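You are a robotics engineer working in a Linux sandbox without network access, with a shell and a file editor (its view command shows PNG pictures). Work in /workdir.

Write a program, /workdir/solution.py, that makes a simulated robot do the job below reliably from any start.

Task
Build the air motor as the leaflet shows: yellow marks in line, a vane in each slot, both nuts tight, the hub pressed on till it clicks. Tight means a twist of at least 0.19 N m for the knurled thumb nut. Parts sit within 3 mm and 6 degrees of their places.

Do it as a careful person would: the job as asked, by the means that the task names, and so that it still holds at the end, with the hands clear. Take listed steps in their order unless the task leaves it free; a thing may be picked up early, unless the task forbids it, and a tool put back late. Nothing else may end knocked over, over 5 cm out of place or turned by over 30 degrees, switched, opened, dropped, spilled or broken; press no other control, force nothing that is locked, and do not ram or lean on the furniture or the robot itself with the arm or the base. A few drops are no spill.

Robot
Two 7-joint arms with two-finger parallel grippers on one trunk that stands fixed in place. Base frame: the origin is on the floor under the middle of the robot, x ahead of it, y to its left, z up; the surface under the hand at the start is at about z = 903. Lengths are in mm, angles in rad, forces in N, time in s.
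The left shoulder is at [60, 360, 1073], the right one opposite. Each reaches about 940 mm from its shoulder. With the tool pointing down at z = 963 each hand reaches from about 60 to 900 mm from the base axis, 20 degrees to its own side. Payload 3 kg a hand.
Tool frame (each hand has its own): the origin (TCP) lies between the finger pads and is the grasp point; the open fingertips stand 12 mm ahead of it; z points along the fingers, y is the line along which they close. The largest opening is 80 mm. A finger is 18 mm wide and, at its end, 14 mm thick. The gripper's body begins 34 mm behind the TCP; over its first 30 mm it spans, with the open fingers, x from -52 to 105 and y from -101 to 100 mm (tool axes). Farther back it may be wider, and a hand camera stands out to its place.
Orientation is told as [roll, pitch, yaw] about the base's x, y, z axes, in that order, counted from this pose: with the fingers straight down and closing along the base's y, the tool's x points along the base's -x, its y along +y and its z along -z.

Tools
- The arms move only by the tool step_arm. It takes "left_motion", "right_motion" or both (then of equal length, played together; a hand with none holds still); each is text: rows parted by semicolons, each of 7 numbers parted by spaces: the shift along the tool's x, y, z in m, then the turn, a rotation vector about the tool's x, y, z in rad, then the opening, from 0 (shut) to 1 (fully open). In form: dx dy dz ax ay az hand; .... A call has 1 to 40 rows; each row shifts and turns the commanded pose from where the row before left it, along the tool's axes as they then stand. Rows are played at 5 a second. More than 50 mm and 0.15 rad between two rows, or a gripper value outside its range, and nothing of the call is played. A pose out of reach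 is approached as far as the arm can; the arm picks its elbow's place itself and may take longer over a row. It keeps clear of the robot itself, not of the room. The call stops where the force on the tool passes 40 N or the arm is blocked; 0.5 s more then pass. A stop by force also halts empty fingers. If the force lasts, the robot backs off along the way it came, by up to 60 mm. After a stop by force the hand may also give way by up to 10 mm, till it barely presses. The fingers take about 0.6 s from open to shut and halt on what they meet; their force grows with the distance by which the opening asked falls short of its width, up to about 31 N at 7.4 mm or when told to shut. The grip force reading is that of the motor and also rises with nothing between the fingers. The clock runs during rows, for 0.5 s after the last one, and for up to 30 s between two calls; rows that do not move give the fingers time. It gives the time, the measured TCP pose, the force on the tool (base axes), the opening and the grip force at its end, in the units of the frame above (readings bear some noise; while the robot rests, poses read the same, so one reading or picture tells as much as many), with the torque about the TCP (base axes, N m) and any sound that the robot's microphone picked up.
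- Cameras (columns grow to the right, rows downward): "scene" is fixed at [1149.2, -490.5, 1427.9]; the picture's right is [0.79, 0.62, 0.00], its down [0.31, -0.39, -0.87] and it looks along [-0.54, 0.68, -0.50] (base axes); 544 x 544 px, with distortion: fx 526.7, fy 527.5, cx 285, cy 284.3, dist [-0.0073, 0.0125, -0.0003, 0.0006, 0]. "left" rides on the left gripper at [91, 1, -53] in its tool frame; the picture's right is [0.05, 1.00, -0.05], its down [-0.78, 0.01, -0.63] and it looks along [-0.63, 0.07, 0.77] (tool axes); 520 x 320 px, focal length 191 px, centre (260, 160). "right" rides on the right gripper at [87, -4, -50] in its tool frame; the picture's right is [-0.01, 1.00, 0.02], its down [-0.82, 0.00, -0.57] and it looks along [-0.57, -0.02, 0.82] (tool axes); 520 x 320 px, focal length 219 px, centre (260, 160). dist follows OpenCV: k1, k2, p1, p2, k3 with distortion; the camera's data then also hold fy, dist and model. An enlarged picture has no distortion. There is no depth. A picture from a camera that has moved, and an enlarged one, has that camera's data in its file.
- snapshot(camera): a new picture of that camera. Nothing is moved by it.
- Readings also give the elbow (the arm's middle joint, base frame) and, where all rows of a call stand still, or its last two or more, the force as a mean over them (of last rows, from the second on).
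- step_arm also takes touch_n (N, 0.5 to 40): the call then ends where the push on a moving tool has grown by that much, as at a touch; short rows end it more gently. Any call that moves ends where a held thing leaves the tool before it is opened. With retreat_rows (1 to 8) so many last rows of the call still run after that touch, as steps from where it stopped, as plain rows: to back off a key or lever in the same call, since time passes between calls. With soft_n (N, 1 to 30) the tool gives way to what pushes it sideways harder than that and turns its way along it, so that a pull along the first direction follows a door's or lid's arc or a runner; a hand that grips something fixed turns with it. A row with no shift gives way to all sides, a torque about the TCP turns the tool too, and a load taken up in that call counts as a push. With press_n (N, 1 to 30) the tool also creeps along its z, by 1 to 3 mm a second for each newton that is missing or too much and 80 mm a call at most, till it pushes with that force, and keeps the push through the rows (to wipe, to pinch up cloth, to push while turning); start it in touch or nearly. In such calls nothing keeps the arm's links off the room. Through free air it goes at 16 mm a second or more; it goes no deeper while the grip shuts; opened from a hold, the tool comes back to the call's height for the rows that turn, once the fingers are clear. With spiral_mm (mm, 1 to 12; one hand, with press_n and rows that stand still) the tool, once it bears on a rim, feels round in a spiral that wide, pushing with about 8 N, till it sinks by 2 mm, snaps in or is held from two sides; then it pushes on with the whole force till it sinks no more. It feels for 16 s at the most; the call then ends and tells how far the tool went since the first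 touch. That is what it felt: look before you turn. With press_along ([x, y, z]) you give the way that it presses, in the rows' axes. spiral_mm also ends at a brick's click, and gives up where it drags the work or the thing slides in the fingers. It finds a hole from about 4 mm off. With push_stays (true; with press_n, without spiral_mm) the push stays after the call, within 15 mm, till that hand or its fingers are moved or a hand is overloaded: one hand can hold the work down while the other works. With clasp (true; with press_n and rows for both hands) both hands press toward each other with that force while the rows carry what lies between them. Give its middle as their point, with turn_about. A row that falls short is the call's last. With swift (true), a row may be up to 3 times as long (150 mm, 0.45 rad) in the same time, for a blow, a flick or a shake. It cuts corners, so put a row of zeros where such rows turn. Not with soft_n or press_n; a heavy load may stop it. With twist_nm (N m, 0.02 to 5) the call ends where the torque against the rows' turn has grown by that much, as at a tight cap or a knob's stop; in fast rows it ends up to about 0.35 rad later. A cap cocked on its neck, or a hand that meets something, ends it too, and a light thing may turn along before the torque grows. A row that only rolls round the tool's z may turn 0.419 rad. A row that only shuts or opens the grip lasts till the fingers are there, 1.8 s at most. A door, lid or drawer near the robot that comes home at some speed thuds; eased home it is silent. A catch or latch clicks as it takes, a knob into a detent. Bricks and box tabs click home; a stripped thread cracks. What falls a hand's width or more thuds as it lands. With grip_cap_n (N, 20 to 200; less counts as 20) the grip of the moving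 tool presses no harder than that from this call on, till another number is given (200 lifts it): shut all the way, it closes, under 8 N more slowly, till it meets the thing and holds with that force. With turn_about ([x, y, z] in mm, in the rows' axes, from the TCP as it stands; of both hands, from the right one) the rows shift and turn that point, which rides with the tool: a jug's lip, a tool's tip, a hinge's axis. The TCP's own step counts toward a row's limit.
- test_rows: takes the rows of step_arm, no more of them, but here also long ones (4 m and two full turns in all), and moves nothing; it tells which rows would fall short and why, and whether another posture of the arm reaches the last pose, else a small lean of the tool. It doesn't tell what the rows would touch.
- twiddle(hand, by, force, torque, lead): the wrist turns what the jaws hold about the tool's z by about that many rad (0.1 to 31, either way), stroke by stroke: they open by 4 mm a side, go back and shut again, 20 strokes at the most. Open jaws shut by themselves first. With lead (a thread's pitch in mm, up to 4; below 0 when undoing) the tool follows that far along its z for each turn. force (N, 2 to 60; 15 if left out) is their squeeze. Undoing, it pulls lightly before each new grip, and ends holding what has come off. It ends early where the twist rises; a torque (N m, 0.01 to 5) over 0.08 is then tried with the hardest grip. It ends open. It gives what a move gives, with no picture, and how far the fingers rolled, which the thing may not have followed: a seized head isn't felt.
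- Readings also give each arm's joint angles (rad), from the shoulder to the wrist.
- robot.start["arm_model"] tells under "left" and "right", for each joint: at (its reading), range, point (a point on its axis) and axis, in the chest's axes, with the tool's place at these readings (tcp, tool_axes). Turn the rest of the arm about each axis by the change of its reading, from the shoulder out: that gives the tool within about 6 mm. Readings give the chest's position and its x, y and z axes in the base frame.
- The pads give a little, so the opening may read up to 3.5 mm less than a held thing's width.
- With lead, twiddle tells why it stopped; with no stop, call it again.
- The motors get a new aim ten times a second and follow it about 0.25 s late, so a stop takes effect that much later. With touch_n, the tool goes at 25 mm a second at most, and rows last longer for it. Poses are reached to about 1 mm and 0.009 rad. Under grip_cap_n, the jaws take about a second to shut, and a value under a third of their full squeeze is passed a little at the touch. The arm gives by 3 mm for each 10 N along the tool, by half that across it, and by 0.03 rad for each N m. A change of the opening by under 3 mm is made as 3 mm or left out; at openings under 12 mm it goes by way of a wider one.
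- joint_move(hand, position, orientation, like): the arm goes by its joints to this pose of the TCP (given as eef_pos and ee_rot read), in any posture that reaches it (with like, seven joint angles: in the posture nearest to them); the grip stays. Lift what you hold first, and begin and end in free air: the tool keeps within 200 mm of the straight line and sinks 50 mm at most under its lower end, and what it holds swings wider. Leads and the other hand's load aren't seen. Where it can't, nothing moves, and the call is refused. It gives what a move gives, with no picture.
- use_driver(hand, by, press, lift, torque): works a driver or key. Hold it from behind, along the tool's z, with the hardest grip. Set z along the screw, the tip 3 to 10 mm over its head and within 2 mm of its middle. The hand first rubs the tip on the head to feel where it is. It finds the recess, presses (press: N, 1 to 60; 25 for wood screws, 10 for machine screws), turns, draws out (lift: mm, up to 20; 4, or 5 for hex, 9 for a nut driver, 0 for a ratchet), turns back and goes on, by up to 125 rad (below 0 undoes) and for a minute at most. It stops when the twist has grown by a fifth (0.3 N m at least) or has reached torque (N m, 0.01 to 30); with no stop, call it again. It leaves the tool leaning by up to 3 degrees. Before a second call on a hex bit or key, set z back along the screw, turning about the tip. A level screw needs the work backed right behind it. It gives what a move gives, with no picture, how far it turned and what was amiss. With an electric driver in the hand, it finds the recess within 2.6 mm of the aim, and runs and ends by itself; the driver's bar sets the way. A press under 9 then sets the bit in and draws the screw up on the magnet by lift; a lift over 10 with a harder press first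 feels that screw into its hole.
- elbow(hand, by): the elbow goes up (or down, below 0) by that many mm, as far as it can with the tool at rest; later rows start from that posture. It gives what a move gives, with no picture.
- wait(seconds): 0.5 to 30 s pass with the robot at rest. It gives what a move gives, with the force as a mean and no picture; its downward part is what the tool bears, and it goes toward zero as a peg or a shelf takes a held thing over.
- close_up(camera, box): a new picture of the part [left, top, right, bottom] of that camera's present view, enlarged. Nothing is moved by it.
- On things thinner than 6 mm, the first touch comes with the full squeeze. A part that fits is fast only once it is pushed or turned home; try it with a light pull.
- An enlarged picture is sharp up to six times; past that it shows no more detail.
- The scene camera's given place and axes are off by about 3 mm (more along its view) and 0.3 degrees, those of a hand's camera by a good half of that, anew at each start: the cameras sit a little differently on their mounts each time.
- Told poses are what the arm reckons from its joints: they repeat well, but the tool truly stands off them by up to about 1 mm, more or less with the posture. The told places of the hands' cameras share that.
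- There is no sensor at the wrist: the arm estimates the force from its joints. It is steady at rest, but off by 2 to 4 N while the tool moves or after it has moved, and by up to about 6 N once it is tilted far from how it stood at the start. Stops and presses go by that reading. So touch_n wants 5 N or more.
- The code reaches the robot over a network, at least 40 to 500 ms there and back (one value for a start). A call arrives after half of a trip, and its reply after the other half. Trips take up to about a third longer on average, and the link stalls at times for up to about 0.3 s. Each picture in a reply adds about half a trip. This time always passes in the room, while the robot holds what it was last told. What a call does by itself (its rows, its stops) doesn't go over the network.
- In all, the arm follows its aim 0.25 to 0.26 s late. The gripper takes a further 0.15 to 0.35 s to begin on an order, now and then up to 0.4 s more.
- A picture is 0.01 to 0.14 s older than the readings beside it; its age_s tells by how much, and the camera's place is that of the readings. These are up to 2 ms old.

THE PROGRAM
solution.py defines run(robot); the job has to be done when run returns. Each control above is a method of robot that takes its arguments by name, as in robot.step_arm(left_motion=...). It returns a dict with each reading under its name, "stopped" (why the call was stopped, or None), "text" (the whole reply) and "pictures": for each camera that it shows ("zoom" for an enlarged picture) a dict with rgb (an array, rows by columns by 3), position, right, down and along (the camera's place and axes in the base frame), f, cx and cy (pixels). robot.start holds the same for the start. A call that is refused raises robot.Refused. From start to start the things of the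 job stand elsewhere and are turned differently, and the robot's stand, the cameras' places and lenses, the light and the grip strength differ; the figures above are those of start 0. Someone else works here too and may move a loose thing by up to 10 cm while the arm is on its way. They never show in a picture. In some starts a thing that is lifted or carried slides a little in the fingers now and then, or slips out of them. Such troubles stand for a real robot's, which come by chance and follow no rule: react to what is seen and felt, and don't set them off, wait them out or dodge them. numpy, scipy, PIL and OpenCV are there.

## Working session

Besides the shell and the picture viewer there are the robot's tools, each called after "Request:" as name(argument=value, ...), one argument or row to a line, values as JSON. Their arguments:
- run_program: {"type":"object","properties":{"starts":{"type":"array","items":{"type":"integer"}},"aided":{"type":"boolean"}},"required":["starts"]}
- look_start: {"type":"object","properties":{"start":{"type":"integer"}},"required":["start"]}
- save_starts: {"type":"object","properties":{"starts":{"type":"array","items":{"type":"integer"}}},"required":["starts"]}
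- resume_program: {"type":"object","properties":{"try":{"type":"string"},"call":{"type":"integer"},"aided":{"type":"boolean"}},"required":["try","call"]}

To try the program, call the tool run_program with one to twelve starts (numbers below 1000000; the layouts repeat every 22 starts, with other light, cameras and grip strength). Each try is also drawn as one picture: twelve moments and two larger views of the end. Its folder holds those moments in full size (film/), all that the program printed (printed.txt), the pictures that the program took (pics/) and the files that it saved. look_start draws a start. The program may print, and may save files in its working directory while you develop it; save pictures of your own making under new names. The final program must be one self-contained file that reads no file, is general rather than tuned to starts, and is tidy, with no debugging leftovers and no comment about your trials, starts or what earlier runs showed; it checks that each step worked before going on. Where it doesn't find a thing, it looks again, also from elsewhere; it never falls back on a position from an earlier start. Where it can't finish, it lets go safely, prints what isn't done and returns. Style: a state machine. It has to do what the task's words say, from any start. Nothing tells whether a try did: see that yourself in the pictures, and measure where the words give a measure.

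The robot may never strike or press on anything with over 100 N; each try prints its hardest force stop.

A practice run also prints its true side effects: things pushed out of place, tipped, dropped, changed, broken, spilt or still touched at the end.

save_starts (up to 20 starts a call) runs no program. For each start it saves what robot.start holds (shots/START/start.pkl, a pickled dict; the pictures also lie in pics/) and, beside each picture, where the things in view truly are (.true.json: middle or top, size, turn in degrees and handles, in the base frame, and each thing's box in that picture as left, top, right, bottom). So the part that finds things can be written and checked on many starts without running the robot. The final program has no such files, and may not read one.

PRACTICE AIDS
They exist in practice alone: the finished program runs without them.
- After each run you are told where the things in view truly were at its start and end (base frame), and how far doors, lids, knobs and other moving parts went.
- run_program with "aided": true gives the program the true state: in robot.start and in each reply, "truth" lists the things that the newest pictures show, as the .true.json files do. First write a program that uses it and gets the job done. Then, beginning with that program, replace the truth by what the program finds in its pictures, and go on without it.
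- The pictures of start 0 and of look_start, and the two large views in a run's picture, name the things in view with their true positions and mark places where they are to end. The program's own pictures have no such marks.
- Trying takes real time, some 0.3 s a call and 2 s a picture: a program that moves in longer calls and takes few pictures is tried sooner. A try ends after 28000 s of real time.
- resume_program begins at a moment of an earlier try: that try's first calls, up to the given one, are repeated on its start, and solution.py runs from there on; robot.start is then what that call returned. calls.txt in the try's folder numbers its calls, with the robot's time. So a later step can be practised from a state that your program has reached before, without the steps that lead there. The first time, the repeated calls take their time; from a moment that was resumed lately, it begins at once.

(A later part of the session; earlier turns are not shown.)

```bash
cd /workdir && cat src/c_*.py src/d_*.py
```

```text
# ---------------------------------------------------------------- pictures


def camera_pose(picture):
    pose = shift(*picture["position"])
    left, _, right = np.linalg.svd(np.column_stack([picture[k] for k in ("right", "down", "along")]))
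    pose[:3, :3] = left @ right
    return pose


def sample(image, pixels):
    """The image's values at an array of pixels (rows by columns by 2)."""
    pixels = pixels.astype(np.float32)
    return cv2.remap(image, pixels[..., 0], pixels[..., 1], cv2.INTER_LINEAR, borderMode=cv2.BORDER_REPLICATE)


class View:
    """A picture, the place of its camera, and the things known to stand in its way."""

    DIRECTIONS = 12

    def __init__(self, picture, pose, screens=()):
        self.pose, self.eye, self.screens = pose, pose[:3, 3], list(screens)
        self.focal = picture["f"]
        self.centre = np.array([picture["cx"], picture["cy"]]) - 0.5
        self.rgb = cv2.GaussianBlur(picture["rgb"].astype(np.float32), (0, 0), 0.8)
        self.size = np.array(self.rgb.shape[1::-1])
        gx, gy = (cv2.Scharr(self.rgb, -1, *order, scale=1 / 32) for order in ((1, 0), (0, 1)))
        tensor = np.dstack([(gx * gx).sum(2), (gx * gy).sum(2), (gy * gy).sum(2)])
        grain = float(np.percentile(tensor[..., 0] + tensor[..., 2], 35))
        self.tensor = tensor / (6 * grain + 2.0)
        self.maps, self.grey = {}, None

    def project(self, points):
        local = (points - self.eye) @ self.pose[:3, :3]
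        return local[..., :2] / np.maximum(local[..., 2:], 1.0) * self.focal + self.centre

    def inside(self, pixels, border=3):
        return ((pixels > border) & (pixels < self.size - 1 - border)).all(-1)

    def pixels_per_mm(self, point):
        return self.focal / np.maximum((point - self.eye) @ self.pose[:3, 2], 1.0)

    def unscreened(self, points, others=()):
        """Which points are in sight. The others count as a little lower, so that what is let into them shows."""
        clear = np.ones(len(points), bool)
        for shape, pose in self.screens + [(shape, raised(pose, -2.5)) for shape, pose in others]:
            back = inverse(pose)
            local, eye = carry(back, points), carry(back, self.eye)
            rays = unit(local - eye)
            near = np.linalg.norm(np.cross(rays, shape.middle - eye), axis=1) < shape.reach + 1
            if near.any():
                clear[near] &= ~shape.hides(local[near], eye, 0.4)
        return clear

    def outline(self, shape, pose, step, others=(), size=1.0):
        """A shape's edge points in sight, and the direction across each edge in the picture."""
        points, ways = shape.edges(carry(inverse(pose), self.eye) / size, step)
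        points, ways = carry(pose, points * size), ways @ pose[:3, :3].T
        run = self.project(points + 0.1 * ways) - self.project(points)
        keep = self.unscreened(points, others)
        keep &= np.linalg.norm(run, axis=1) > 0.025 * self.pixels_per_mm(pose[:3, 3])
        return points[keep], unit(run[keep])[:, ::-1] * [1, -1]

    @staticmethod
    def edge_strength(tensor, nx, ny):
        """The slope across a direction, and from 0 to 1 how clearly an edge runs along it."""
        total = tensor[..., 0] + tensor[..., 2]
        across = np.maximum(tensor[..., 0] * nx * nx + 2 * tensor[..., 1] * nx * ny + tensor[..., 2] * ny * ny, 0)
        return np.sqrt(across), np.clip((5 * across - 4 * total - 0.4) / (total + 1), 0, 1)

    def edges_near(self, pixels, normals, reach):
        """Offsets and strengths of the picture's edges along each normal."""
        steps = np.arange(-reach - 1, reach + 2)
        lines = pixels[:, None] + normals[:, None] * steps[:, None]
        beside = normals[:, None, ::-1] * [1, -1]
        tensor = sum(sample(self.tensor, lines + k * beside) for k in (-1.5, 0, 1.5)) / 3
        slope, strength = self.edge_strength(tensor, normals[:, :1], normals[:, 1:])
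        before, here, after = slope[:, :-2], slope[:, 1:-1], slope[:, 2:]
        peak = (here > before) & (here >= after)
        offsets = steps[1:-1] + peak * 0.5 * (before - after) / np.minimum(before - 2 * here + after, -1e-6)
        return offsets, peak * strength[:, 1:-1]

    def edge_maps(self, slack, point):
        """For each direction, how much likelier than by chance an edge is within slack mm of each pixel."""
        if slack not in self.maps:
            reach = int(np.clip(round(slack * self.pixels_per_mm(point)), 1, 12))
            grid = np.dstack(np.meshgrid(*map(np.arange, self.size))).astype(np.float32)
            disc = cv2.getStructuringElement(cv2.MORPH_ELLIPSE, (2 * reach + 1,) * 2)
            maps = []
            for angle in np.arange(self.DIRECTIONS) * np.pi / self.DIRECTIONS:
                normal = np.array([np.cos(angle), np.sin(angle)], np.float32)
                slope, strength = self.edge_strength(self.tensor, *normal)
                crest = (slope >= sample(slope, grid + normal)) & (slope >= sample(slope, grid - normal))
                hit = cv2.GaussianBlur(cv2.dilate(strength * crest, disc), (0, 0), 0.6 * reach)
                maps.append(100 * (hit - 0.6 * cv2.blur(hit, (8 * reach + 9,) * 2)))
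            self.maps = {slack: np.pad(np.array(maps, np.int8)[:, 1:-1, 1:-1], ((0, 0), (1, 1), (1, 1)))}
        return self.maps[slack]


def scan(shape, pose, moves, views, slack, others=(), step=2.0):
    """How well the shape's edges meet the pictures' edges, within slack mm, for each shift of the pose."""
    total, count = np.zeros(len(moves)), np.zeros(len(moves))
    middle = carry(pose, shape.middle)
    for view in views:
        share = view.inside(view.project(middle + moves), 0)
        if not share.any():
            continue
        points, normals = view.outline(shape, pose, step, others)
        maps = view.edge_maps(slack, middle)
        bins = np.rint(np.arctan2(normals[:, 1], normals[:, 0]) / np.pi * view.DIRECTIONS).astype(int) % view.DIRECTIONS
        local = ((points - view.eye) @ view.pose[:3, :3]).astype(np.float32).T
        moved = (moves[share] @ view.pose[:3, :3]).astype(np.float32).T[..., None]
        gain = np.float32(view.focal) / (local[2] + moved[2])
        column, row = (np.clip(((local[k] + moved[k]) * gain + np.float32(view.centre[k] + 0.5)).astype(np.int32),
                               0, view.size[k] - 1) for k in (0, 1))
        total[share] += maps[bins, row, column].sum(1) / 100
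        count[share] += len(points)
    return total / (count + 8)


@dataclass
class Fit:
    pose: np.ndarray
    support: float
    size: float = 1.0


def fit(shape, pose, views, spread, others=(), widths=(1.2, 0.6, 0.3, 0.15), axes=np.eye(4), size_spread=1e-6):
    """Pull the shape's edges onto the pictures' edges.

    spread: how far the pose may be off along and about the given axes (mm and rad).
    The support is the share of the edges in sight that the pictures bear out.
    """
    axes, size, support = axes[:3, :3], 1.0, 0.0
    stiffness = np.maximum([*spread, size_spread], 1e-6) ** -2.0
    moved = np.zeros(7)
    step = 1.0 if shape.reach < 45 else 2.0
    for width in widths:
        middle = carry(pose, shape.middle * size)
        measured = []
        for view in views:
            points, normals = view.outline(shape, pose, step, others, size)
            keep = view.inside(view.project(points))
            if keep.sum() < 5:
                continue
            points, normals = points[keep], normals[keep]
            pixels = view.project(points)
            pull = np.column_stack([((view.project(points + 0.01 * a) - pixels) * normals).sum(1) for a in axes.T]) * 100
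            lever = (points - middle) @ axes
            slope = np.c_[pull, np.cross(lever, pull), (lever * pull).sum(1)]
            blur = max(width * view.pixels_per_mm(middle), 0.6)
            measured.append((slope, blur, *view.edges_near(pixels, normals, int(3 * blur) + 2)))
        if not measured:
            return Fit(pose, 0.0, size)
        change = np.zeros(7)
        for _ in range(8):
            matrix, vector, borne = np.diag(stiffness), -stiffness * moved, []
            for slope, blur, offsets, strengths in measured:
                miss = (offsets - (slope @ change)[:, None]) / blur
                belief = strengths * np.exp(-0.5 * miss ** 2)
                belief /= (belief.sum(1, keepdims=True) + 0.15) * 6 * blur ** 2
                matrix += slope.T @ (slope * belief.sum(1, keepdims=True))
                vector += slope.T @ (belief * offsets).sum(1)
                borne.append((np.minimum(2 * strengths, 1) * (np.abs(miss) < 2)).max(1))
            change = np.linalg.solve(matrix, vector)
        support = float(sum(map(np.sum, borne)) / max(sum(map(len, borne)), 50))
        moved += change
        size *= 1 + change[6]
        pose = turned(pose, axes @ change[3:6])
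        pose = placed(pose, middle + axes @ change[:3] - pose[:3, :3] @ shape.middle * size)
    return Fit(pose, support, size)


# ---------------------------------------------------------------- what is known of the bench

SURE, DOUBTFUL = 0.6, 0.2  # the merits above which a find is taken to be real, and below which it is not
SMUDGE = 3.0  # the height given to whatever shows on the floor but is too low to be measured


@dataclass(eq=False)
class Thing:
    kind: str
    shape: Shape
    pose: np.ndarray
    merit: float = 1.0
    refusals: int = 0

    @property
    def middle(self):
        return carry(self.pose, self.shape.middle)

    @property
    def skin(self):
        return carry(self.pose, self.shape.skin)


class Bench:
    """The motor as far as it is built, the finds that may be loose parts, and points on whatever else stands about."""

    def __init__(self, base_pose, size):
        self.size, self.shapes = size, kit_shapes(size)
        self.base = Thing("base", self.shapes["base"], base_pose)
        self.built, self.leads, self.duds = [self.base], [], []
        self.tall, self.smudges, self.grey = np.zeros((0, 3)), np.zeros((0, 3)), None

    @property
    def board_top(self):
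        return self.base.pose[2, 3]

    @property
    def table_top(self):
        return self.board_top - BOARD_THICKNESS * self.size

    @property
    def clutter(self):
        return np.vstack([self.tall, self.smudges])

    def at(self, x=0.0, y=0.0, z=0.0):
        """The pose at a nominal place in the frame of the motor's base."""
        return self.base.pose @ shift(x * self.size, y * self.size, z * self.size)

    def beyond_board(self, points):
        """How far outside the board's outline each point is; below zero, inside."""
        local = carry(inverse(self.at(*BOARD_CENTRE)), points)[..., :2]
        return (np.abs(local) - BOARD_HALF * self.size).max(-1)

    def floor(self, points):
        return np.where(self.beyond_board(points) < 0, self.board_top, self.table_top)

    def fitted(self, kind):
        return [thing for thing in self.built if thing.kind == kind]

    def likeliest(self, kind):
        """The best finds of a kind, as many as are still to be fitted."""
        leads = [thing for thing in self.leads if thing.kind == kind and thing.merit > DOUBTFUL]
        return sorted(leads, key=lambda thing: -thing.merit)[:KIT[kind] - len(self.fitted(kind))]

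    @property
    def things(self):
        return self.built + [thing for kind in KIT for thing in self.likeliest(kind)]

    def others(self, *without):
        return [(thing.shape, thing.pose) for thing in self.things if thing not in without]


def apart_from(things, points):
    """The points that do not lie on one of the things."""
    for thing in things:
        skin = thing.skin
        points = points[(cKDTree(skin[:, :2]).query(points[:, :2])[0] > 20) | (points[:, 2] > skin[:, 2].max() + 30)]
    return points


@dataclass
class Area:
    """A rectangle on the bench."""
    centre: np.ndarray
    half: tuple

    def spots(self, step):
        return carry(self.centre, lattice((*self.half, 0), step))

    def holds(self, points):
        return (np.abs(carry(inverse(self.centre), points)[..., :2]) < self.half).all(-1)


class Relief:
    """A map of the heights round a place, each raised to the highest within a margin."""

    def __init__(self, bench, centre, half, margin, without=None, cluttered=True):
        reach = 2 if margin < 3 else 4
        self.cell, self.corner = margin / reach, centre[:2] - half
        self.count = int(2 * half / self.cell) + 1
        heights = np.full((self.count, self.count), bench.table_top, np.float32)
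        board = Block(*BOARD_HALF, -1, 0, at=BOARD_CENTRE).scaled(bench.size)
        blocks = [(board, bench.base.pose)] + [(b, pose) for shape, pose in bench.others(without) for b in shape.blocks]
        hulls = [carry(pose, np.vstack([block.rim(block.low), block.rim(block.high)])) for block, pose in blocks]
        for hull in sorted(hulls, key=lambda points: points[:, 2].max()):
            cv2.fillConvexPoly(heights, cv2.convexHull(self.cells(hull)), float(hull[:, 2].max()))
        if cluttered:
            near = bench.clutter
            near = near[(np.abs(near[:, :2] - centre[:2]) < half - self.cell).all(1)]
            np.maximum.at(heights.T, tuple(self.cells(near).T), near[:, 2])
        disc = np.linalg.norm(lattice((reach, reach), 1), axis=1) < reach + 0.3
        self.heights = cv2.dilate(heights, disc.reshape(2 * reach + 1, -1).astype(np.uint8))

    def cells(self, points):
        return np.rint((points[:, :2] - self.corner) / self.cell).astype(np.int32)

    def under(self, points):
        return np.c_[points[:, :2], self.heights.T[tuple(self.cells(points).T)]]

    def headroom(self, poses, points):
        """How high the lowest of the points is above the map, in each pose."""
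        if not len(poses):
            return np.zeros(0)
        onto_map = np.diag([1 / self.cell, 1 / self.cell, 1, 1]) @ shift(*-self.corner) @ poses
        points = np.c_[points, np.ones(len(points))].T.astype(np.float32)
        x, y, z = (onto_map[:, k].astype(np.float32) @ points for k in range(3))
        return (z - cv2.remap(self.heights, x, y, cv2.INTER_NEAREST, borderMode=cv2.BORDER_REPLICATE)).min(1)
```

```bash
cd /workdir && cat src/e_*.py src/f_*.py
```

```text
# ---------------------------------------------------------------- arms


class Chain:
    """Forward and inverse kinematics of one arm, for many postures at once."""

    MARGINS = np.array([0.12, 0.12, 0.12, 0.12, 0.2, 0.15, 0.35])
    STRETCHED = 0.62

    def __init__(self, model, chest):
        self.rest = np.array(model["at"])
        self.low, self.high = np.array(model["range"]).T + [self.MARGINS, -self.MARGINS]
        self.low[3] = self.STRETCHED
        self.points = carry(chest, model["point"])
        self.axes = unit(np.array(model["axis"]) @ chest[:3, :3].T)
        self.tool = shift(*model["tcp"])
        self.tool[:3, :3] = np.array(model["tool_axes"]).T
        self.tool = chest @ self.tool
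        self.shoulder = self.points[0]
        self.twists = np.zeros((7, 1, 4, 4))
        self.twists[:, 0, :3, :3] = np.cross(np.eye(3), self.axes[:, None])
        self.twists[:, 0, :3, 3] = np.cross(self.points, self.axes)

    def forward(self, joints):
        """Tool poses, and a point and the axis of each joint, for rows of joint angles."""
        angles = (joints - self.rest).T[..., None, None]
        steps = np.eye(4) + np.sin(angles) * self.twists + (1 - np.cos(angles)) * (self.twists @ self.twists)
        poses = np.stack(list(itertools.accumulate(steps, np.matmul)), 1)
        points, axes = ((poses[..., :3, :3] @ vectors[..., None])[..., 0] for vectors in (self.points, self.axes))
        return poses[:, -1] @ self.tool, points + poses[..., :3, 3], axes

    def forearms(self, joints):
        """For each posture, a frame in the wrist whose x is the wrist's axis and whose z reaches to the elbow."""
        _, points, axes = self.forward(joints)
        frames = np.tile(np.eye(4), (len(joints), 1, 1))
        frames[:, :3, 0], frames[:, :3, 2], frames[:, :3, 3] = axes[:, 5], points[:, 3] - points[:, 5], points[:, 5]
        return frames

    def solve(self, goals, seeds, rounds=25):
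        """Joint angles with the elbow up, and whether each goal is reached."""
        goals = np.asarray(goals)
        joints = np.array(np.broadcast_to(seeds, (len(goals), 7)))
        for _ in range(rounds):
            poses, points, axes = self.forward(joints)
            miss = goals[:, :3, :3] @ poses[:, :3, :3].transpose(0, 2, 1)
            sines = miss[:, [2, 0, 1], [1, 2, 0]] - miss[:, [1, 2, 0], [2, 0, 1]]
            twist = unit(sines) * np.arctan2(np.linalg.norm(sines, axis=1), miss.trace(0, 1, 2) - 1)[:, None]
            error = np.c_[(goals - poses)[:, :3, 3] / 300, twist, -0.03 * joints[:, 2]]
            slope = np.zeros((len(goals), 7, 7))
            slope[..., :3] = np.cross(axes, poses[:, None, :3, 3] - points) / 300
            slope[..., 3:6] = axes
            slope[:, 2, 6] = 0.03
            step = np.linalg.solve(slope @ slope.transpose(0, 2, 1) + 1e-3 * np.eye(7), slope @ error[..., None])[..., 0]
            step /= np.maximum(1, np.abs(step).max(1, keepdims=True) / 0.35)
            joints = np.clip(joints + step, self.low, self.high)
        return joints, np.abs(error[:, :6]).max(1) < 0.003

    def postures(self, goals):
        """As solve, beginning from a plain posture that faces each goal."""
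        goals = np.asarray(goals)
        out = goals[:, :3, 3] - self.shoulder
        bearing = np.arctan2(out[:, 1], out[:, 0])
        heading = np.arctan2(-goals[:, 0, 1] - goals[:, 1, 0], goals[:, 1, 1] - goals[:, 0, 0])
        sense = np.sign(self.axes[0, 2])
        seeds = np.tile([0.0, 0.3, 0.0, 1.7, 0.0, 1.1, 0.0], (len(goals), 1))
        seeds[:, 0] = sense * bearing
        middle = (self.low[6] + self.high[6]) / 2
        seeds[:, 6] = middle + wrapped(sense * (bearing - heading) - middle)
        return self.solve(goals, seeds)

    def strain(self, joints):
        """A cost that grows as the arm nears the end of its reach or of a joint's range."""
        room = np.minimum(joints - self.low, self.high - joints)
        return np.maximum(0.3 - room, 0).sum(1)


class Setback(Exception):
    """A step did not work."""


class Arm:
    """One arm with its gripper and its camera. The aim is the commanded pose, to which rows add."""

    def __init__(self, robot, name):
        self.robot, self.name, self.clicks = robot, name, 0
        self.note(robot.start)
        self.aim, self.adrift, self.opening = self.pose, False, WIDEST
        chest = shift(*robot.start["chest position"])
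        chest[:3, :3] = np.array(robot.start["chest axes"]).T
        self.chain = Chain(robot.start["arm_model"][name], chest)
        self.side = np.sign(self.chain.shoulder[1])
        picture = robot.start["pictures"][name]
        self.mount, self.mount_error = inverse(self.pose) @ camera_pose(picture), np.eye(4)
        self.focal, self.frame = picture["f"], np.array(picture["rgb"].shape[1::-1], float)

    def note(self, reply):
        self.reply = reply
        roll, pitch, yaw = reply[f"{self.name}_ee_rot"]
        self.pose = shift(*reply[f"{self.name}_eef_pos"]) @ turn(z=yaw) @ turn(y=pitch) @ turn(x=roll) @ DOWN
        self.joints = np.array(reply[f"{self.name}_joint angles"])
        self.width = reply[f"{self.name}_gripper_width"]
        self.clicks += any(line.startswith("heard") and ("click" in line or "snap" in line)
                           for line in reply.get("text", "").splitlines())

    def play(self, poses, **options):
        """Play one row for each pose; tell whether the rows ran to their end."""
        for first in range(0, len(poses), 40):
            aims, rows = [self.aim], []
            for pose in poses[first:first + 40]:
                change = inverse(aims[-1]) @ pose
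                way, twist = change[:3, 3].round(1), turn_between(np.eye(4), change).round(3)
                aims.append(aims[-1] @ shift(*way) @ turn(*twist))
                rows.append(" ".join(f"{value:.4f}" for value in (*way / 1000, *twist, self.opening / WIDEST)))
            self.note(self.robot.step_arm(**{f"{self.name}_motion": ";".join(rows)}, **options))
            self.aim, stop = aims[-1], self.reply["stopped"]
            if "press_n" in options or stop and "row's line" not in stop:
                self.aim, self.adrift = self.pose, True
            elif stop:
                nearest = min(aims, key=lambda aim: gap(aim, self.pose))
                self.aim = raised(nearest, self.pose[2, 3] - nearest[2, 3])
            if stop:
                return False
        return True

    def move(self, *goals, pace=30.0, swing=0.14, **options):
        """Go through the poses, by at most pace mm and swing rad a row."""
        poses = [self.aim]
        for goal in goals:
            start = poses[-1]
            way, twist = (goal - start)[:3, 3], turn_between(start, goal)
            count = int(max(length(way) / pace, length(twist) / swing)) + 1
            poses += [shift(*way * share) @ turned(start, twist * share) for share in np.arange(1, count + 1) / count]
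        return self.play(poses[1:], **options)

    def go(self, *goals, **options):
        """Move through free air and come to rest."""
        for _ in range(3):
            if not self.move(*goals, goals[-1], **options):
                raise Setback(f"the {self.name} arm was {self.reply['stopped']}")
            astray = gap(self.aim, self.pose) > 3.5
            share = 1 if astray or self.adrift else 0.2
            self.aim = turned(shift(*share * (self.pose - self.aim)[:3, 3]) @ self.aim, share * turn_between(self.aim, self.pose))
            self.adrift, goals = False, goals[-1:]
            if not astray:
                return
        raise Setback(f"the {self.name} arm fell short")

    def feel_down(self, goal, force=8.0, pace=2.5):
        """Go straight down until the goal or a touch that repeats; tell how far above the goal that is."""
        height = np.inf
        while not self.move(goal, pace=pace, touch_n=force) and self.pose[2, 3] < height - 0.7:
            height, pace = self.pose[2, 3], min(pace, 1.5)
        return self.pose[2, 3] - goal[2, 3]

    def push_down(self, force, rows=6, **options):
        self.play([self.aim] * rows, press_n=force, press_along=[float(v) for v in -self.aim[2, :3]], **options)

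    def spin(self, angle, swing=0.4, **options):
        """Let the fingers get to their opening, then turn clockwise about the upright line through the TCP."""
        axis, swing = (self.aim[:3, 2], swing) if tilt_of(self.aim) > np.pi - 0.02 else (-UP, min(swing, 0.14))
        angles = np.linspace(0, angle, int(abs(angle) / swing) + 2)
        return self.play([turned(self.aim, part * axis) for part in angles], **options)

    def set_opening(self, opening):
        self.opening = opening
        self.play([self.aim] * (2 + int(abs(opening - self.width) / 25)))

    def lift(self, height):
        self.go(raised(self.aim, height), pace=7)

    def twiddle(self, **options):
        self.note(self.robot.twiddle(hand=self.name, **options))
        self.aim, self.adrift, self.opening = self.pose, True, min(self.width, WIDEST)

    def view_of(self, picture):
        self.pose = camera_pose(picture) @ inverse(self.mount)
        return View(picture, self.pose @ self.mount_error @ self.mount, [(fingers(round(self.width)), self.pose)])

    def wide_view(self):
        return self.view_of(self.robot.snapshot(camera=self.name)["pictures"][self.name])

    def close_view(self, point, span):
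        """An enlarged picture that takes in span mm round a point."""
        local = carry(inverse(self.pose @ self.mount), point)
        gain = self.focal / max(local[2], 1.0)
        half = self.frame / 2 * np.clip(span * gain / self.frame[1], 1 / 6, 1)
        middle = np.clip(self.frame / 2 + local[:2] * gain, half, self.frame - half)
        box = [float(v) for v in (*(middle - half), *(middle + half))]
        return self.view_of(self.robot.close_up(camera=self.name, box=box)["pictures"]["zoom"])

    def calibrate(self):
        """Find where the camera truly sits, from how it sees the open fingertips."""
        view = self.close_view(carry(self.pose, [5, 0, 0]), 74)
        view.screens = []
        tool, tips = self.pose, fingertip_edges(WIDEST)
        moves = lattice((8.1, 8.1, 8.1), 0.8)
        guess = shift(*moves[scan(tips, tool, moves, [view], 0.6, step=1.0).argmax()]) @ tool
        found = fit(tips, guess, [view], (2, 2, 2, 0.002, 0.002, 0.002), widths=(0.8, 0.4, 0.2, 0.15))
        if found.support < 0.55:
            raise Setback(f"the {self.name} camera does not show its fingertips clearly")
        self.mount_error = inverse(found.pose) @ tool @ self.mount_error


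# ---------------------------------------------------------------- planning


@dataclass
class Hold:
    """A way to take a part."""
    side: np.ndarray  # the turn that brings the closing line onto the part's y
    width: float
    points: list  # where the pads may meet the part, the better places first
    depths: tuple  # how far down the pads that may be, the better ones first
    play: float  # by how much one pad may sit higher on the part, and the other lower
    cost: float = 0.0
    widest_lean: float = np.pi


AS_IT_IS, CROSSWISE, BACKWARD = turn(), turn(z=np.pi / 2), turn(z=np.pi)
ENDWISE = turn(x=np.pi / 2), turn(x=-np.pi / 2)
HOLDS = {
    "bearing": [Hold(AS_IT_IS, 27.8, [(0, 0, 5.9)], (9.2, 10.0), 2.0),
                Hold(AS_IT_IS, 27.8, [(2.5, 0, 6.5), (-2.5, 0, 6.5)], (10.0,), 1.0, 0.4)],
    "rotor": [Hold(AS_IT_IS, 12.0, [(0, 0, 63), (0, 0, 69)], (3.0,), 2.0),
              Hold(AS_IT_IS, 39.8, [(0, 0, z) for z in (29, 38, 21, 14)], (4.0, 7.0), 4.5, 2.0)],
    "cylinder": [hold for half in (AS_IT_IS, BACKWARD) for hold in (
        Hold(half, 56.0, [(0, 0, 35.7)], (5.0, 8.0), 2.0),
        Hold(half, 56.0, [(0, 0, 31)], (4.0,), 6.0, 0.5),
        Hold(half, 56.0, [(0, 0, 20)], (8.0,), 8.0, 2.0),
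        Hold(half @ ENDWISE[0], 39.7, [(0, 10, 20), (0, -10, 20)], (8.0,), 6.0, 2.0),
        Hold(half @ CROSSWISE, 32.0, [(36.2, 2.3, 32), (-36.2, 2.3, 32)], (2.0,), 4.5, 2.5, np.radians(31)),
        Hold(half @ CROSSWISE, 33.0, [(35.6, 2.3, 39.7), (-35.6, 2.3, 39.7)], (1.0,), 4.5, 3.0, np.radians(55)))],
    "vane": [Hold(AS_IT_IS, 3.9, [(3.5, 0, 35), (-3.5, 0, 35)], (7.0, 9.0), 1.0),
             Hold(CROSSWISE, 12.3, [(0, y, 32) for y in (0, 4, -4)], (7.0, 10.5), 2.0, 2.0)],
    "plate": [Hold(AS_IT_IS, 56.0, [(x, 0, 7.5) for x in (0, 12, -12)], (6.0, 8.5), 4.0)],
    "nut": [Hold(AS_IT_IS, 23.2, [(0, 0, 10.5)], (4.0, 6.5, 8.5), 3.5),
            Hold(AS_IT_IS, 23.2, [(0, 0, 14.5), (4, 0, 11), (-4, 0, 11)], (6.5, 9.5), 3.5, 1.0),
            *(Hold(CROSSWISE @ side, 15.7, [(0, 0, 7.8)], (7.0, 10.5), 2.0, 2.0, 0) for side in ENDWISE)],
    "hub": [Hold(AS_IT_IS, 21.9, [(0, 0, z) for z in (15, 20, 8)], (4.0, 6.5, 8.5), 4.5),
            *(Hold(CROSSWISE @ side, 29.75, [(0, y, 14.9) for y in (0, 4, -4)], (4.0, 7.0), 3.0, 2.0, 0) for side in ENDWISE)],
}
ROUND = ("bearing", "rotor", "nut", "hub")
LEANS = np.radians(np.arange(-180, 180, 7.5))
ROLLS = np.radians([0, 4, -4, 8, -8, 12, -12, 16, -16, 22, -22])
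SKEWS = np.radians([0, 15, 30])
STEEPEST_LEAN, STEEPEST_ROLL = np.radians(76), np.radians(25)
HOVER, ALOFT = 35.0, 1290.0


@dataclass
class Grip:
    """The tool's pose in the part's frame."""
    pose: np.ndarray
    width: float
    depth: float
    steepest_roll: float
    skew: float  # by how much the hand is turned off the grip as it closes on the part
    cost: float

    @property
    def opening(self):
        return min(round(1.1 * (self.width + 22 * np.sin(self.skew)) / np.cos(self.skew)) + 11, WIDEST)

    @property
    def release(self):
        return max(round(self.width) + 7, 13)


@dataclass
class Goals:
    """Poses in which a part may be let go, their costs, and the height from which it is lowered to them."""
    poses: np.ndarray
    costs: np.ndarray
    rise: float
    on_motor: bool = False
    steepest: float = STEEPEST_LEAN


@dataclass
class Reach:
    """One way for an arm to take up a pose."""
    cost: float
    index: int = 0
    pose: np.ndarray = None
    joints: np.ndarray = None


@dataclass
class Plan:
    cost: float
    arm: Arm
    grip: Grip
    pick: Reach
    likeness: np.ndarray  # the turn of the part about its own axis for which grip and goals are given
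    goals: Goals
    offers: int = 0


@lru_cache(maxsize=None)
def grips_of(kind, shape, size):
    grips = []
    for hold in HOLDS[kind]:
        leans = LEANS[np.abs(LEANS) <= hold.widest_lean]
        for (i, point), (k, depth), lean in itertools.product(enumerate(hold.points), enumerate(hold.depths), leans):
            pose = shift(*np.array(point) * size) @ hold.side @ turn(y=lean) @ DOWN @ shift(z=-depth)
            skin = carry(inverse(pose), shape.skin)
            behind = skin[skin[:, 2] < -30]
            if not len(behind) or all(block.distance(behind).min() > 3 for block in PALM.blocks):
                cost = hold.cost + 0.15 * ((i + 1) // 2) + 0.2 * k
                grips += [Grip(pose, hold.width * size, depth, 2 * hold.play / hold.width, skew, cost + 12 * skew)
                          for skew in SKEWS if skew * hold.width < 22]
    return grips


def likenesses(kind, pose):
    """The poses that a hand cannot tell from this one."""
    if kind in ROUND and np.sin(tilt_of(pose)) > 0.1:
        pose = pose @ turn(z=yaw_of(pose[2, :3]))
    return pose @ spins(36 if kind in ROUND else 1 if kind == "cylinder" else 2)


def slant_cost(poses, steepest=STEEPEST_LEAN):
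    lean = np.pi - tilt_of(poses)
    fair = (lean < steepest) & (np.abs(poses[..., 2, 1]) < np.sin(STEEPEST_ROLL))
    return np.where(fair, 0.5 * lean + 2 * lean ** 2, np.inf)


class Site:
    """Rates poses of the tool near one place by their clearance and by how easily an arm reaches them."""

    # What it costs when a part of the hand has less than this room to the side and below; whether clutter counts.
    CLEARANCES = [("wrist", 16, 8, np.inf, True), ("palm", 4, 2, np.inf, True), ("fingers", 0.9, 0, np.inf, False),
                  ("fingers", 4, -25, np.inf, True), ("fingers", 2.5, -SMUDGE, 1.5, True),
                  ("fingers", 2, 0, 0.6, False), ("fingers", 4.5, 0, 0.3, False),
                  ("palm", 8, 5, 0.4, True), ("palm", 16, 10, 0.15, True), ("wrist", 35, 20, 0.3, True)]
    SPANS = {"fingers": 130, "palm": 260, "wrist": 400}
    FOREARM = np.array(list(itertools.product((-45, 0, 45), (0,), np.linspace(0, 0.6, 5))))

    def __init__(self, bench, centre, without=None):
        self.tests = [(part, Relief(bench, centre, self.SPANS[part], side, without, cluttered), below, cost)
                      for part, side, below, cost, cluttered in self.CLEARANCES]
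        self.for_forearm = Relief(bench, centre, 600, 45.0, without)

    def crowding(self, poses, opening, steepest=STEEPEST_LEAN):
        costs = slant_cost(poses, steepest)
        shapes = {"fingers": fingers(opening), "palm": PALM, "wrist": WRIST}
        for part, relief, below, cost in self.tests:
            free = np.isfinite(costs)
            costs[free] += np.where(relief.headroom(poses[free], shapes[part].skin) < below, cost, 0)
        return costs

    def rate(self, arm, poses, costs, rise):
        """The costs with the arm's effort added, to reach each pose and rise mm higher; and its postures up there."""
        wrists = poses[:, :3, 3] - 210 * poses[:, :3, 2]
        costs = np.where(np.linalg.norm(wrists - arm.chain.shoulder, axis=1) < 815, costs, np.inf)
        chosen = np.argsort(costs)[:min(np.isfinite(costs).sum(), 150)]
        efforts, postures = np.full(len(poses), np.inf), np.zeros((len(poses), 7))
        if len(chosen):
            joints, reached = arm.chain.postures(np.vstack([raised(poses[chosen], rise), poses[chosen]]))
            reached &= self.for_forearm.headroom(arm.chain.forearms(joints), self.FOREARM) > 65
            effort = arm.chain.strain(joints) + 0.02 * np.abs(joints - arm.joints).sum(1)
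            efforts[chosen], postures[chosen] = np.where(reached, effort, np.inf).reshape(2, -1).max(0), joints[:len(chosen)]
        return costs + efforts, postures

    def best_reach(self, arm, poses, costs, rise):
        costs, postures = self.rate(arm, poses, costs, rise)
        best = costs.argmin()
        return Reach(costs[best], best, poses[best], postures[best])


class Planner:
    """Finds an arm and a grip to take one thing somewhere."""

    def __init__(self, bench, arms, thing):
        self.bench, self.arms, self.thing = bench, arms, thing
        self.grips, self.site = grips_of(thing.kind, thing.shape, bench.size), Site(bench, thing.middle, thing)
        self.likenesses, self.picks = likenesses(thing.kind, thing.pose), {}
        self.approaches = [self.rolled(grip) for grip in self.grips]

    def rolled(self, grip):
        """The tool's poses for a grip, also those in which it is rolled a little off it, and what that costs."""
        rolls, skews = ROLLS[np.abs(ROLLS) <= grip.steepest_roll], {grip.skew, -grip.skew}
        pads = self.likenesses[:, None, None] @ grip.pose @ shift(z=grip.depth)
        poses = np.array([[turn(z=skew)] for skew in skews]) @ pads @ [turn(x=roll) for roll in rolls]
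        poses[..., 3] = pads[..., 3]
        return poses.reshape(-1, 4, 4) @ shift(z=-grip.depth), np.tile(5 * np.abs(rolls), len(pads) * len(skews))

    def pick(self, index):
        """Each arm's best reach to take the thing with one of the grips."""
        if index not in self.picks:
            poses, costs = self.approaches[index]
            costs = costs + self.site.crowding(poses, self.grips[index].opening)
            self.picks[index] = [self.site.best_reach(arm, poses, costs, HOVER) for arm in self.arms]
        return self.picks[index]

    def plan(self, goals):
        """The best plan that takes the thing to one of the goals, or None."""
        places = goals.poses @ np.array([grip.pose for grip in self.grips])[:, None]
        bounds = (slant_cost(places, goals.steepest) + goals.costs).min(1)
        bounds += [grip.cost + (slant_cost(poses) + costs).min() for grip, (poses, costs) in zip(self.grips, self.approaches)]
        site, best, limit = Site(self.bench, goals.poses[0, :3, 3], self.thing), None, np.inf
        for index in np.argsort(bounds):
            if bounds[index] >= limit:
                break
            grip = self.grips[index]
            for arm, pick in zip(self.arms, self.pick(index)):
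                if np.isinf(pick.cost):
                    continue
                costs = site.crowding(places[index], grip.release, goals.steepest) + goals.costs
                cost = grip.cost + pick.cost + site.best_reach(arm, places[index], costs, goals.rise).cost
                if cost < (best.cost if best else np.inf):
                    likeness = self.likenesses[pick.index * len(self.likenesses) // len(self.approaches[index][0])]
                    best = Plan(cost, arm, grip, pick, inverse(self.thing.pose) @ likeness, goals)
                    limit = min(cost, bounds[index] + 1)
        return best


def free_spots(bench, arms, thing):
    """Places on the board with room round them and in easy reach, the best first."""
    spots = carry(bench.at(*BOARD_CENTRE), lattice((*BOARD_HALF * bench.size, 0), 6))
    taken = np.vstack([bench.clutter, *(other.skin for other in bench.things if other is not thing)])
    room = np.minimum(cKDTree(taken[:, :2]).query(spots[:, :2])[0], -bench.beyond_board(spots))
    stretch = np.min([np.linalg.norm((spots - arm.chain.shoulder)[:, :2], axis=1) for arm in arms], axis=0)
    merits = np.minimum(room, thing.shape.reach + 20) * np.clip((850 - stretch) / 250, 0, 1)
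    return spots[peaks(spots, merits, 60, 3)]


def resting_places(bench, arms, thing, attitude):
    """The goals at which a thing can be set down on the board in a given attitude, and be taken again to right it."""
    tips = np.radians([0, 10, -10, 20, -20] if thing.kind in ("nut", "hub") else [0])
    turns = [(spin @ attitude @ half @ turn(y=tip), 2.5 * abs(tip))
             for spin in spins(24) for half in spins(1 + (thing.kind in ROUND and attitude[2, 2] < 0.9)) for tip in tips]
    retakes = np.array([turn(z=yaw_of(pose[:3, 2])) @ turn(y=tilt_of(attitude) / 2) @ DOWN for pose, _ in turns])
    for spot in free_spots(bench, arms, thing):
        poses = np.array([resting(thing.shape, pose, spot) for pose, _ in turns])
        costs = np.array([cost for _, cost in turns])
        costs[Relief(bench, spot, 130, 4.0, thing).headroom(poses, thing.shape.skin) < -1] = np.inf
        if abs(attitude[2, 2]) < 0.8:
            site, tools = Site(bench, spot, thing), shift(*spot + 18 * UP) @ retakes
            costs = np.min([site.rate(arm, tools, costs + site.crowding(tools, 40), HOVER)[0] for arm in arms], axis=0)
        yield Goals(poses, costs, 20)


def plan_delivery(bench, arm, thing, held, opening, goals):
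    """The best reach that brings a thing, held as it is, to one of the goals or a little above, and its rise."""
    site, ways = Site(bench, goals.poses[0, :3, 3], thing), []
    for extra in (0, 2, 5, 10):
        tools = raised(goals.poses, extra) @ inverse(held)
        costs = site.crowding(tools, opening, goals.steepest + 0.1) + goals.costs + 0.3 * extra
        ways.append((site.best_reach(arm, tools, costs, goals.rise - extra), goals.rise - extra))
    return min(ways, key=lambda way: way[0].cost)


def sweep(arm, goal, joints):
    """The poses and postures that the arm passes as its joints go evenly to those of a goal."""
    count = int(max(np.abs(joints - arm.joints).max() / 0.12, length((goal - arm.pose)[:3, 3]) / 28)) + 2
    shares = np.linspace(0, 1, count)
    postures = arm.joints + shares[:, None] * (joints - arm.joints)
    path = arm.chain.forward(postures)[0]
    slips = np.array([np.r_[(true - told)[:3, 3], turn_between(told, true)]
                      for told, true in ((path[0], arm.aim), (path[-1], goal))])
    slips = np.c_[1 - shares, shares] @ slips
    return np.array([shift(*slip[:3]) @ turned(pose, slip[3:]) for pose, slip in zip(path, slips)]), postures


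def travel(bench, arm, goal, joints, load=None):
    """Take the tool to a pose, along the sweep of the joints but over low things and round tall ones."""
    plain, postures = sweep(arm, goal, joints)
    bulk = np.vstack([fingers(round(arm.width)).skin[::3], fingers(round(arm.opening)).skin[::3], PALM.skin, WRIST.skin])
    if load:
        bulk = np.vstack([bulk, carry(inverse(arm.pose), load.skin)])
    parts, whole = (Relief(bench, bench.base.middle, 900, 20.0, load, cluttered) for cluttered in (False, True))
    lengthwise = bench.base.pose[:3, 0]
    inward = np.clip((bench.base.middle - plain[:, :3, 3]) @ lengthwise / 150, -1, 1)[:, None] * lengthwise
    routes = []
    for sidesteps in itertools.product((0, 40, 80, 120), repeat=2):
        path = plain.copy()
        path[:, :3, 3] += np.linspace(*sidesteps, len(path))[:, None] * inward
        legs = [[placed(plain[k], point) for point in np.linspace(plain[k, :3, 3], path[k, :3, 3], 4)] for k in (0, -1)]
        room = whole.headroom(path, bulk)
        room[[0, -1]] = np.minimum(room[[0, -1]], [parts.headroom(np.array(leg), bulk).min() for leg in legs])
        heights = path[:, 2, 3] + np.maximum(14 - room, 0)
        heights = np.max([heights, np.r_[heights[1:], 0], np.r_[0, heights[:-1]]], axis=0)
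        path[:, 2, 3] = np.minimum(np.maximum.accumulate(heights), np.maximum.accumulate(heights[::-1])[::-1])
        climbs = (path - plain)[:, 2, 3]
        routes.append((climbs.max() + climbs[0] + climbs[-1] + 0.7 * sum(sidesteps), path))
    path = min(routes, key=lambda route: route[0])[1]
    for _ in range(12):
        postures, reached = arm.chain.solve(path, postures, rounds=12)
        if reached.all():
            break
        path[~reached, :2, 3] += 6 * unit(arm.chain.shoulder[:2] - path[~reached, :2, 3])
    corners = [raised(plain[k], (path[k] - plain[k])[2, 3]) for k in (0, -1)]
    out, back = ([corner] if gap(corner, path[k]) > 30 else [] for corner, k in zip(corners, (0, -1)))
    arm.go(*out, *path, *back, goal)


def plan_look(bench, arms, at_hand, thing, point, distance, earlier):
    """An arm and a reach that have a point of a thing in plain sight, from another side than the earlier views."""
    turns = np.vstack([spins(24) @ DOWN @ turn(y=pitch) for pitch in np.radians([0, 15, -15, 30, -30, 45, -45])])
    sights = np.array([stretch * np.array([aside, -0.25, 1]) for stretch in (1, 1.5, 2.2) for aside in (0, -0.5, 0.5)])
    site, ways = Site(bench, point), []
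    for arm in arms:
        poses = np.vstack([shift(*point) @ turns @ shift(*-sight) for sight in carry(arm.mount, distance * sights)])
        eyes = (poses @ arm.mount)[:, :3, 3]
        rays = unit(eyes - point)
        costs = site.crowding(raised(poses, -30), WIDEST) + 2 * (sights[:, 2] - 1).repeat(len(turns))
        costs += 0.3 * (arm is not at_hand) + 3 * np.abs(rays[:, 2] - 0.86)
        for view in earlier:
            costs += 8 * np.maximum(rays @ unit(view.eye - point) - 0.72, 0)
        for (shape, pose), margin in itertools.product(bench.others(thing), (2, 7)):
            costs += 0.4 * shape.hides(carry(inverse(pose), eyes), carry(inverse(pose), point + 1.5 * margin * UP), margin)
        ways.append((arm, site.best_reach(arm, poses, costs, 0)))
    return min(ways, key=lambda way: way[1].cost)
```

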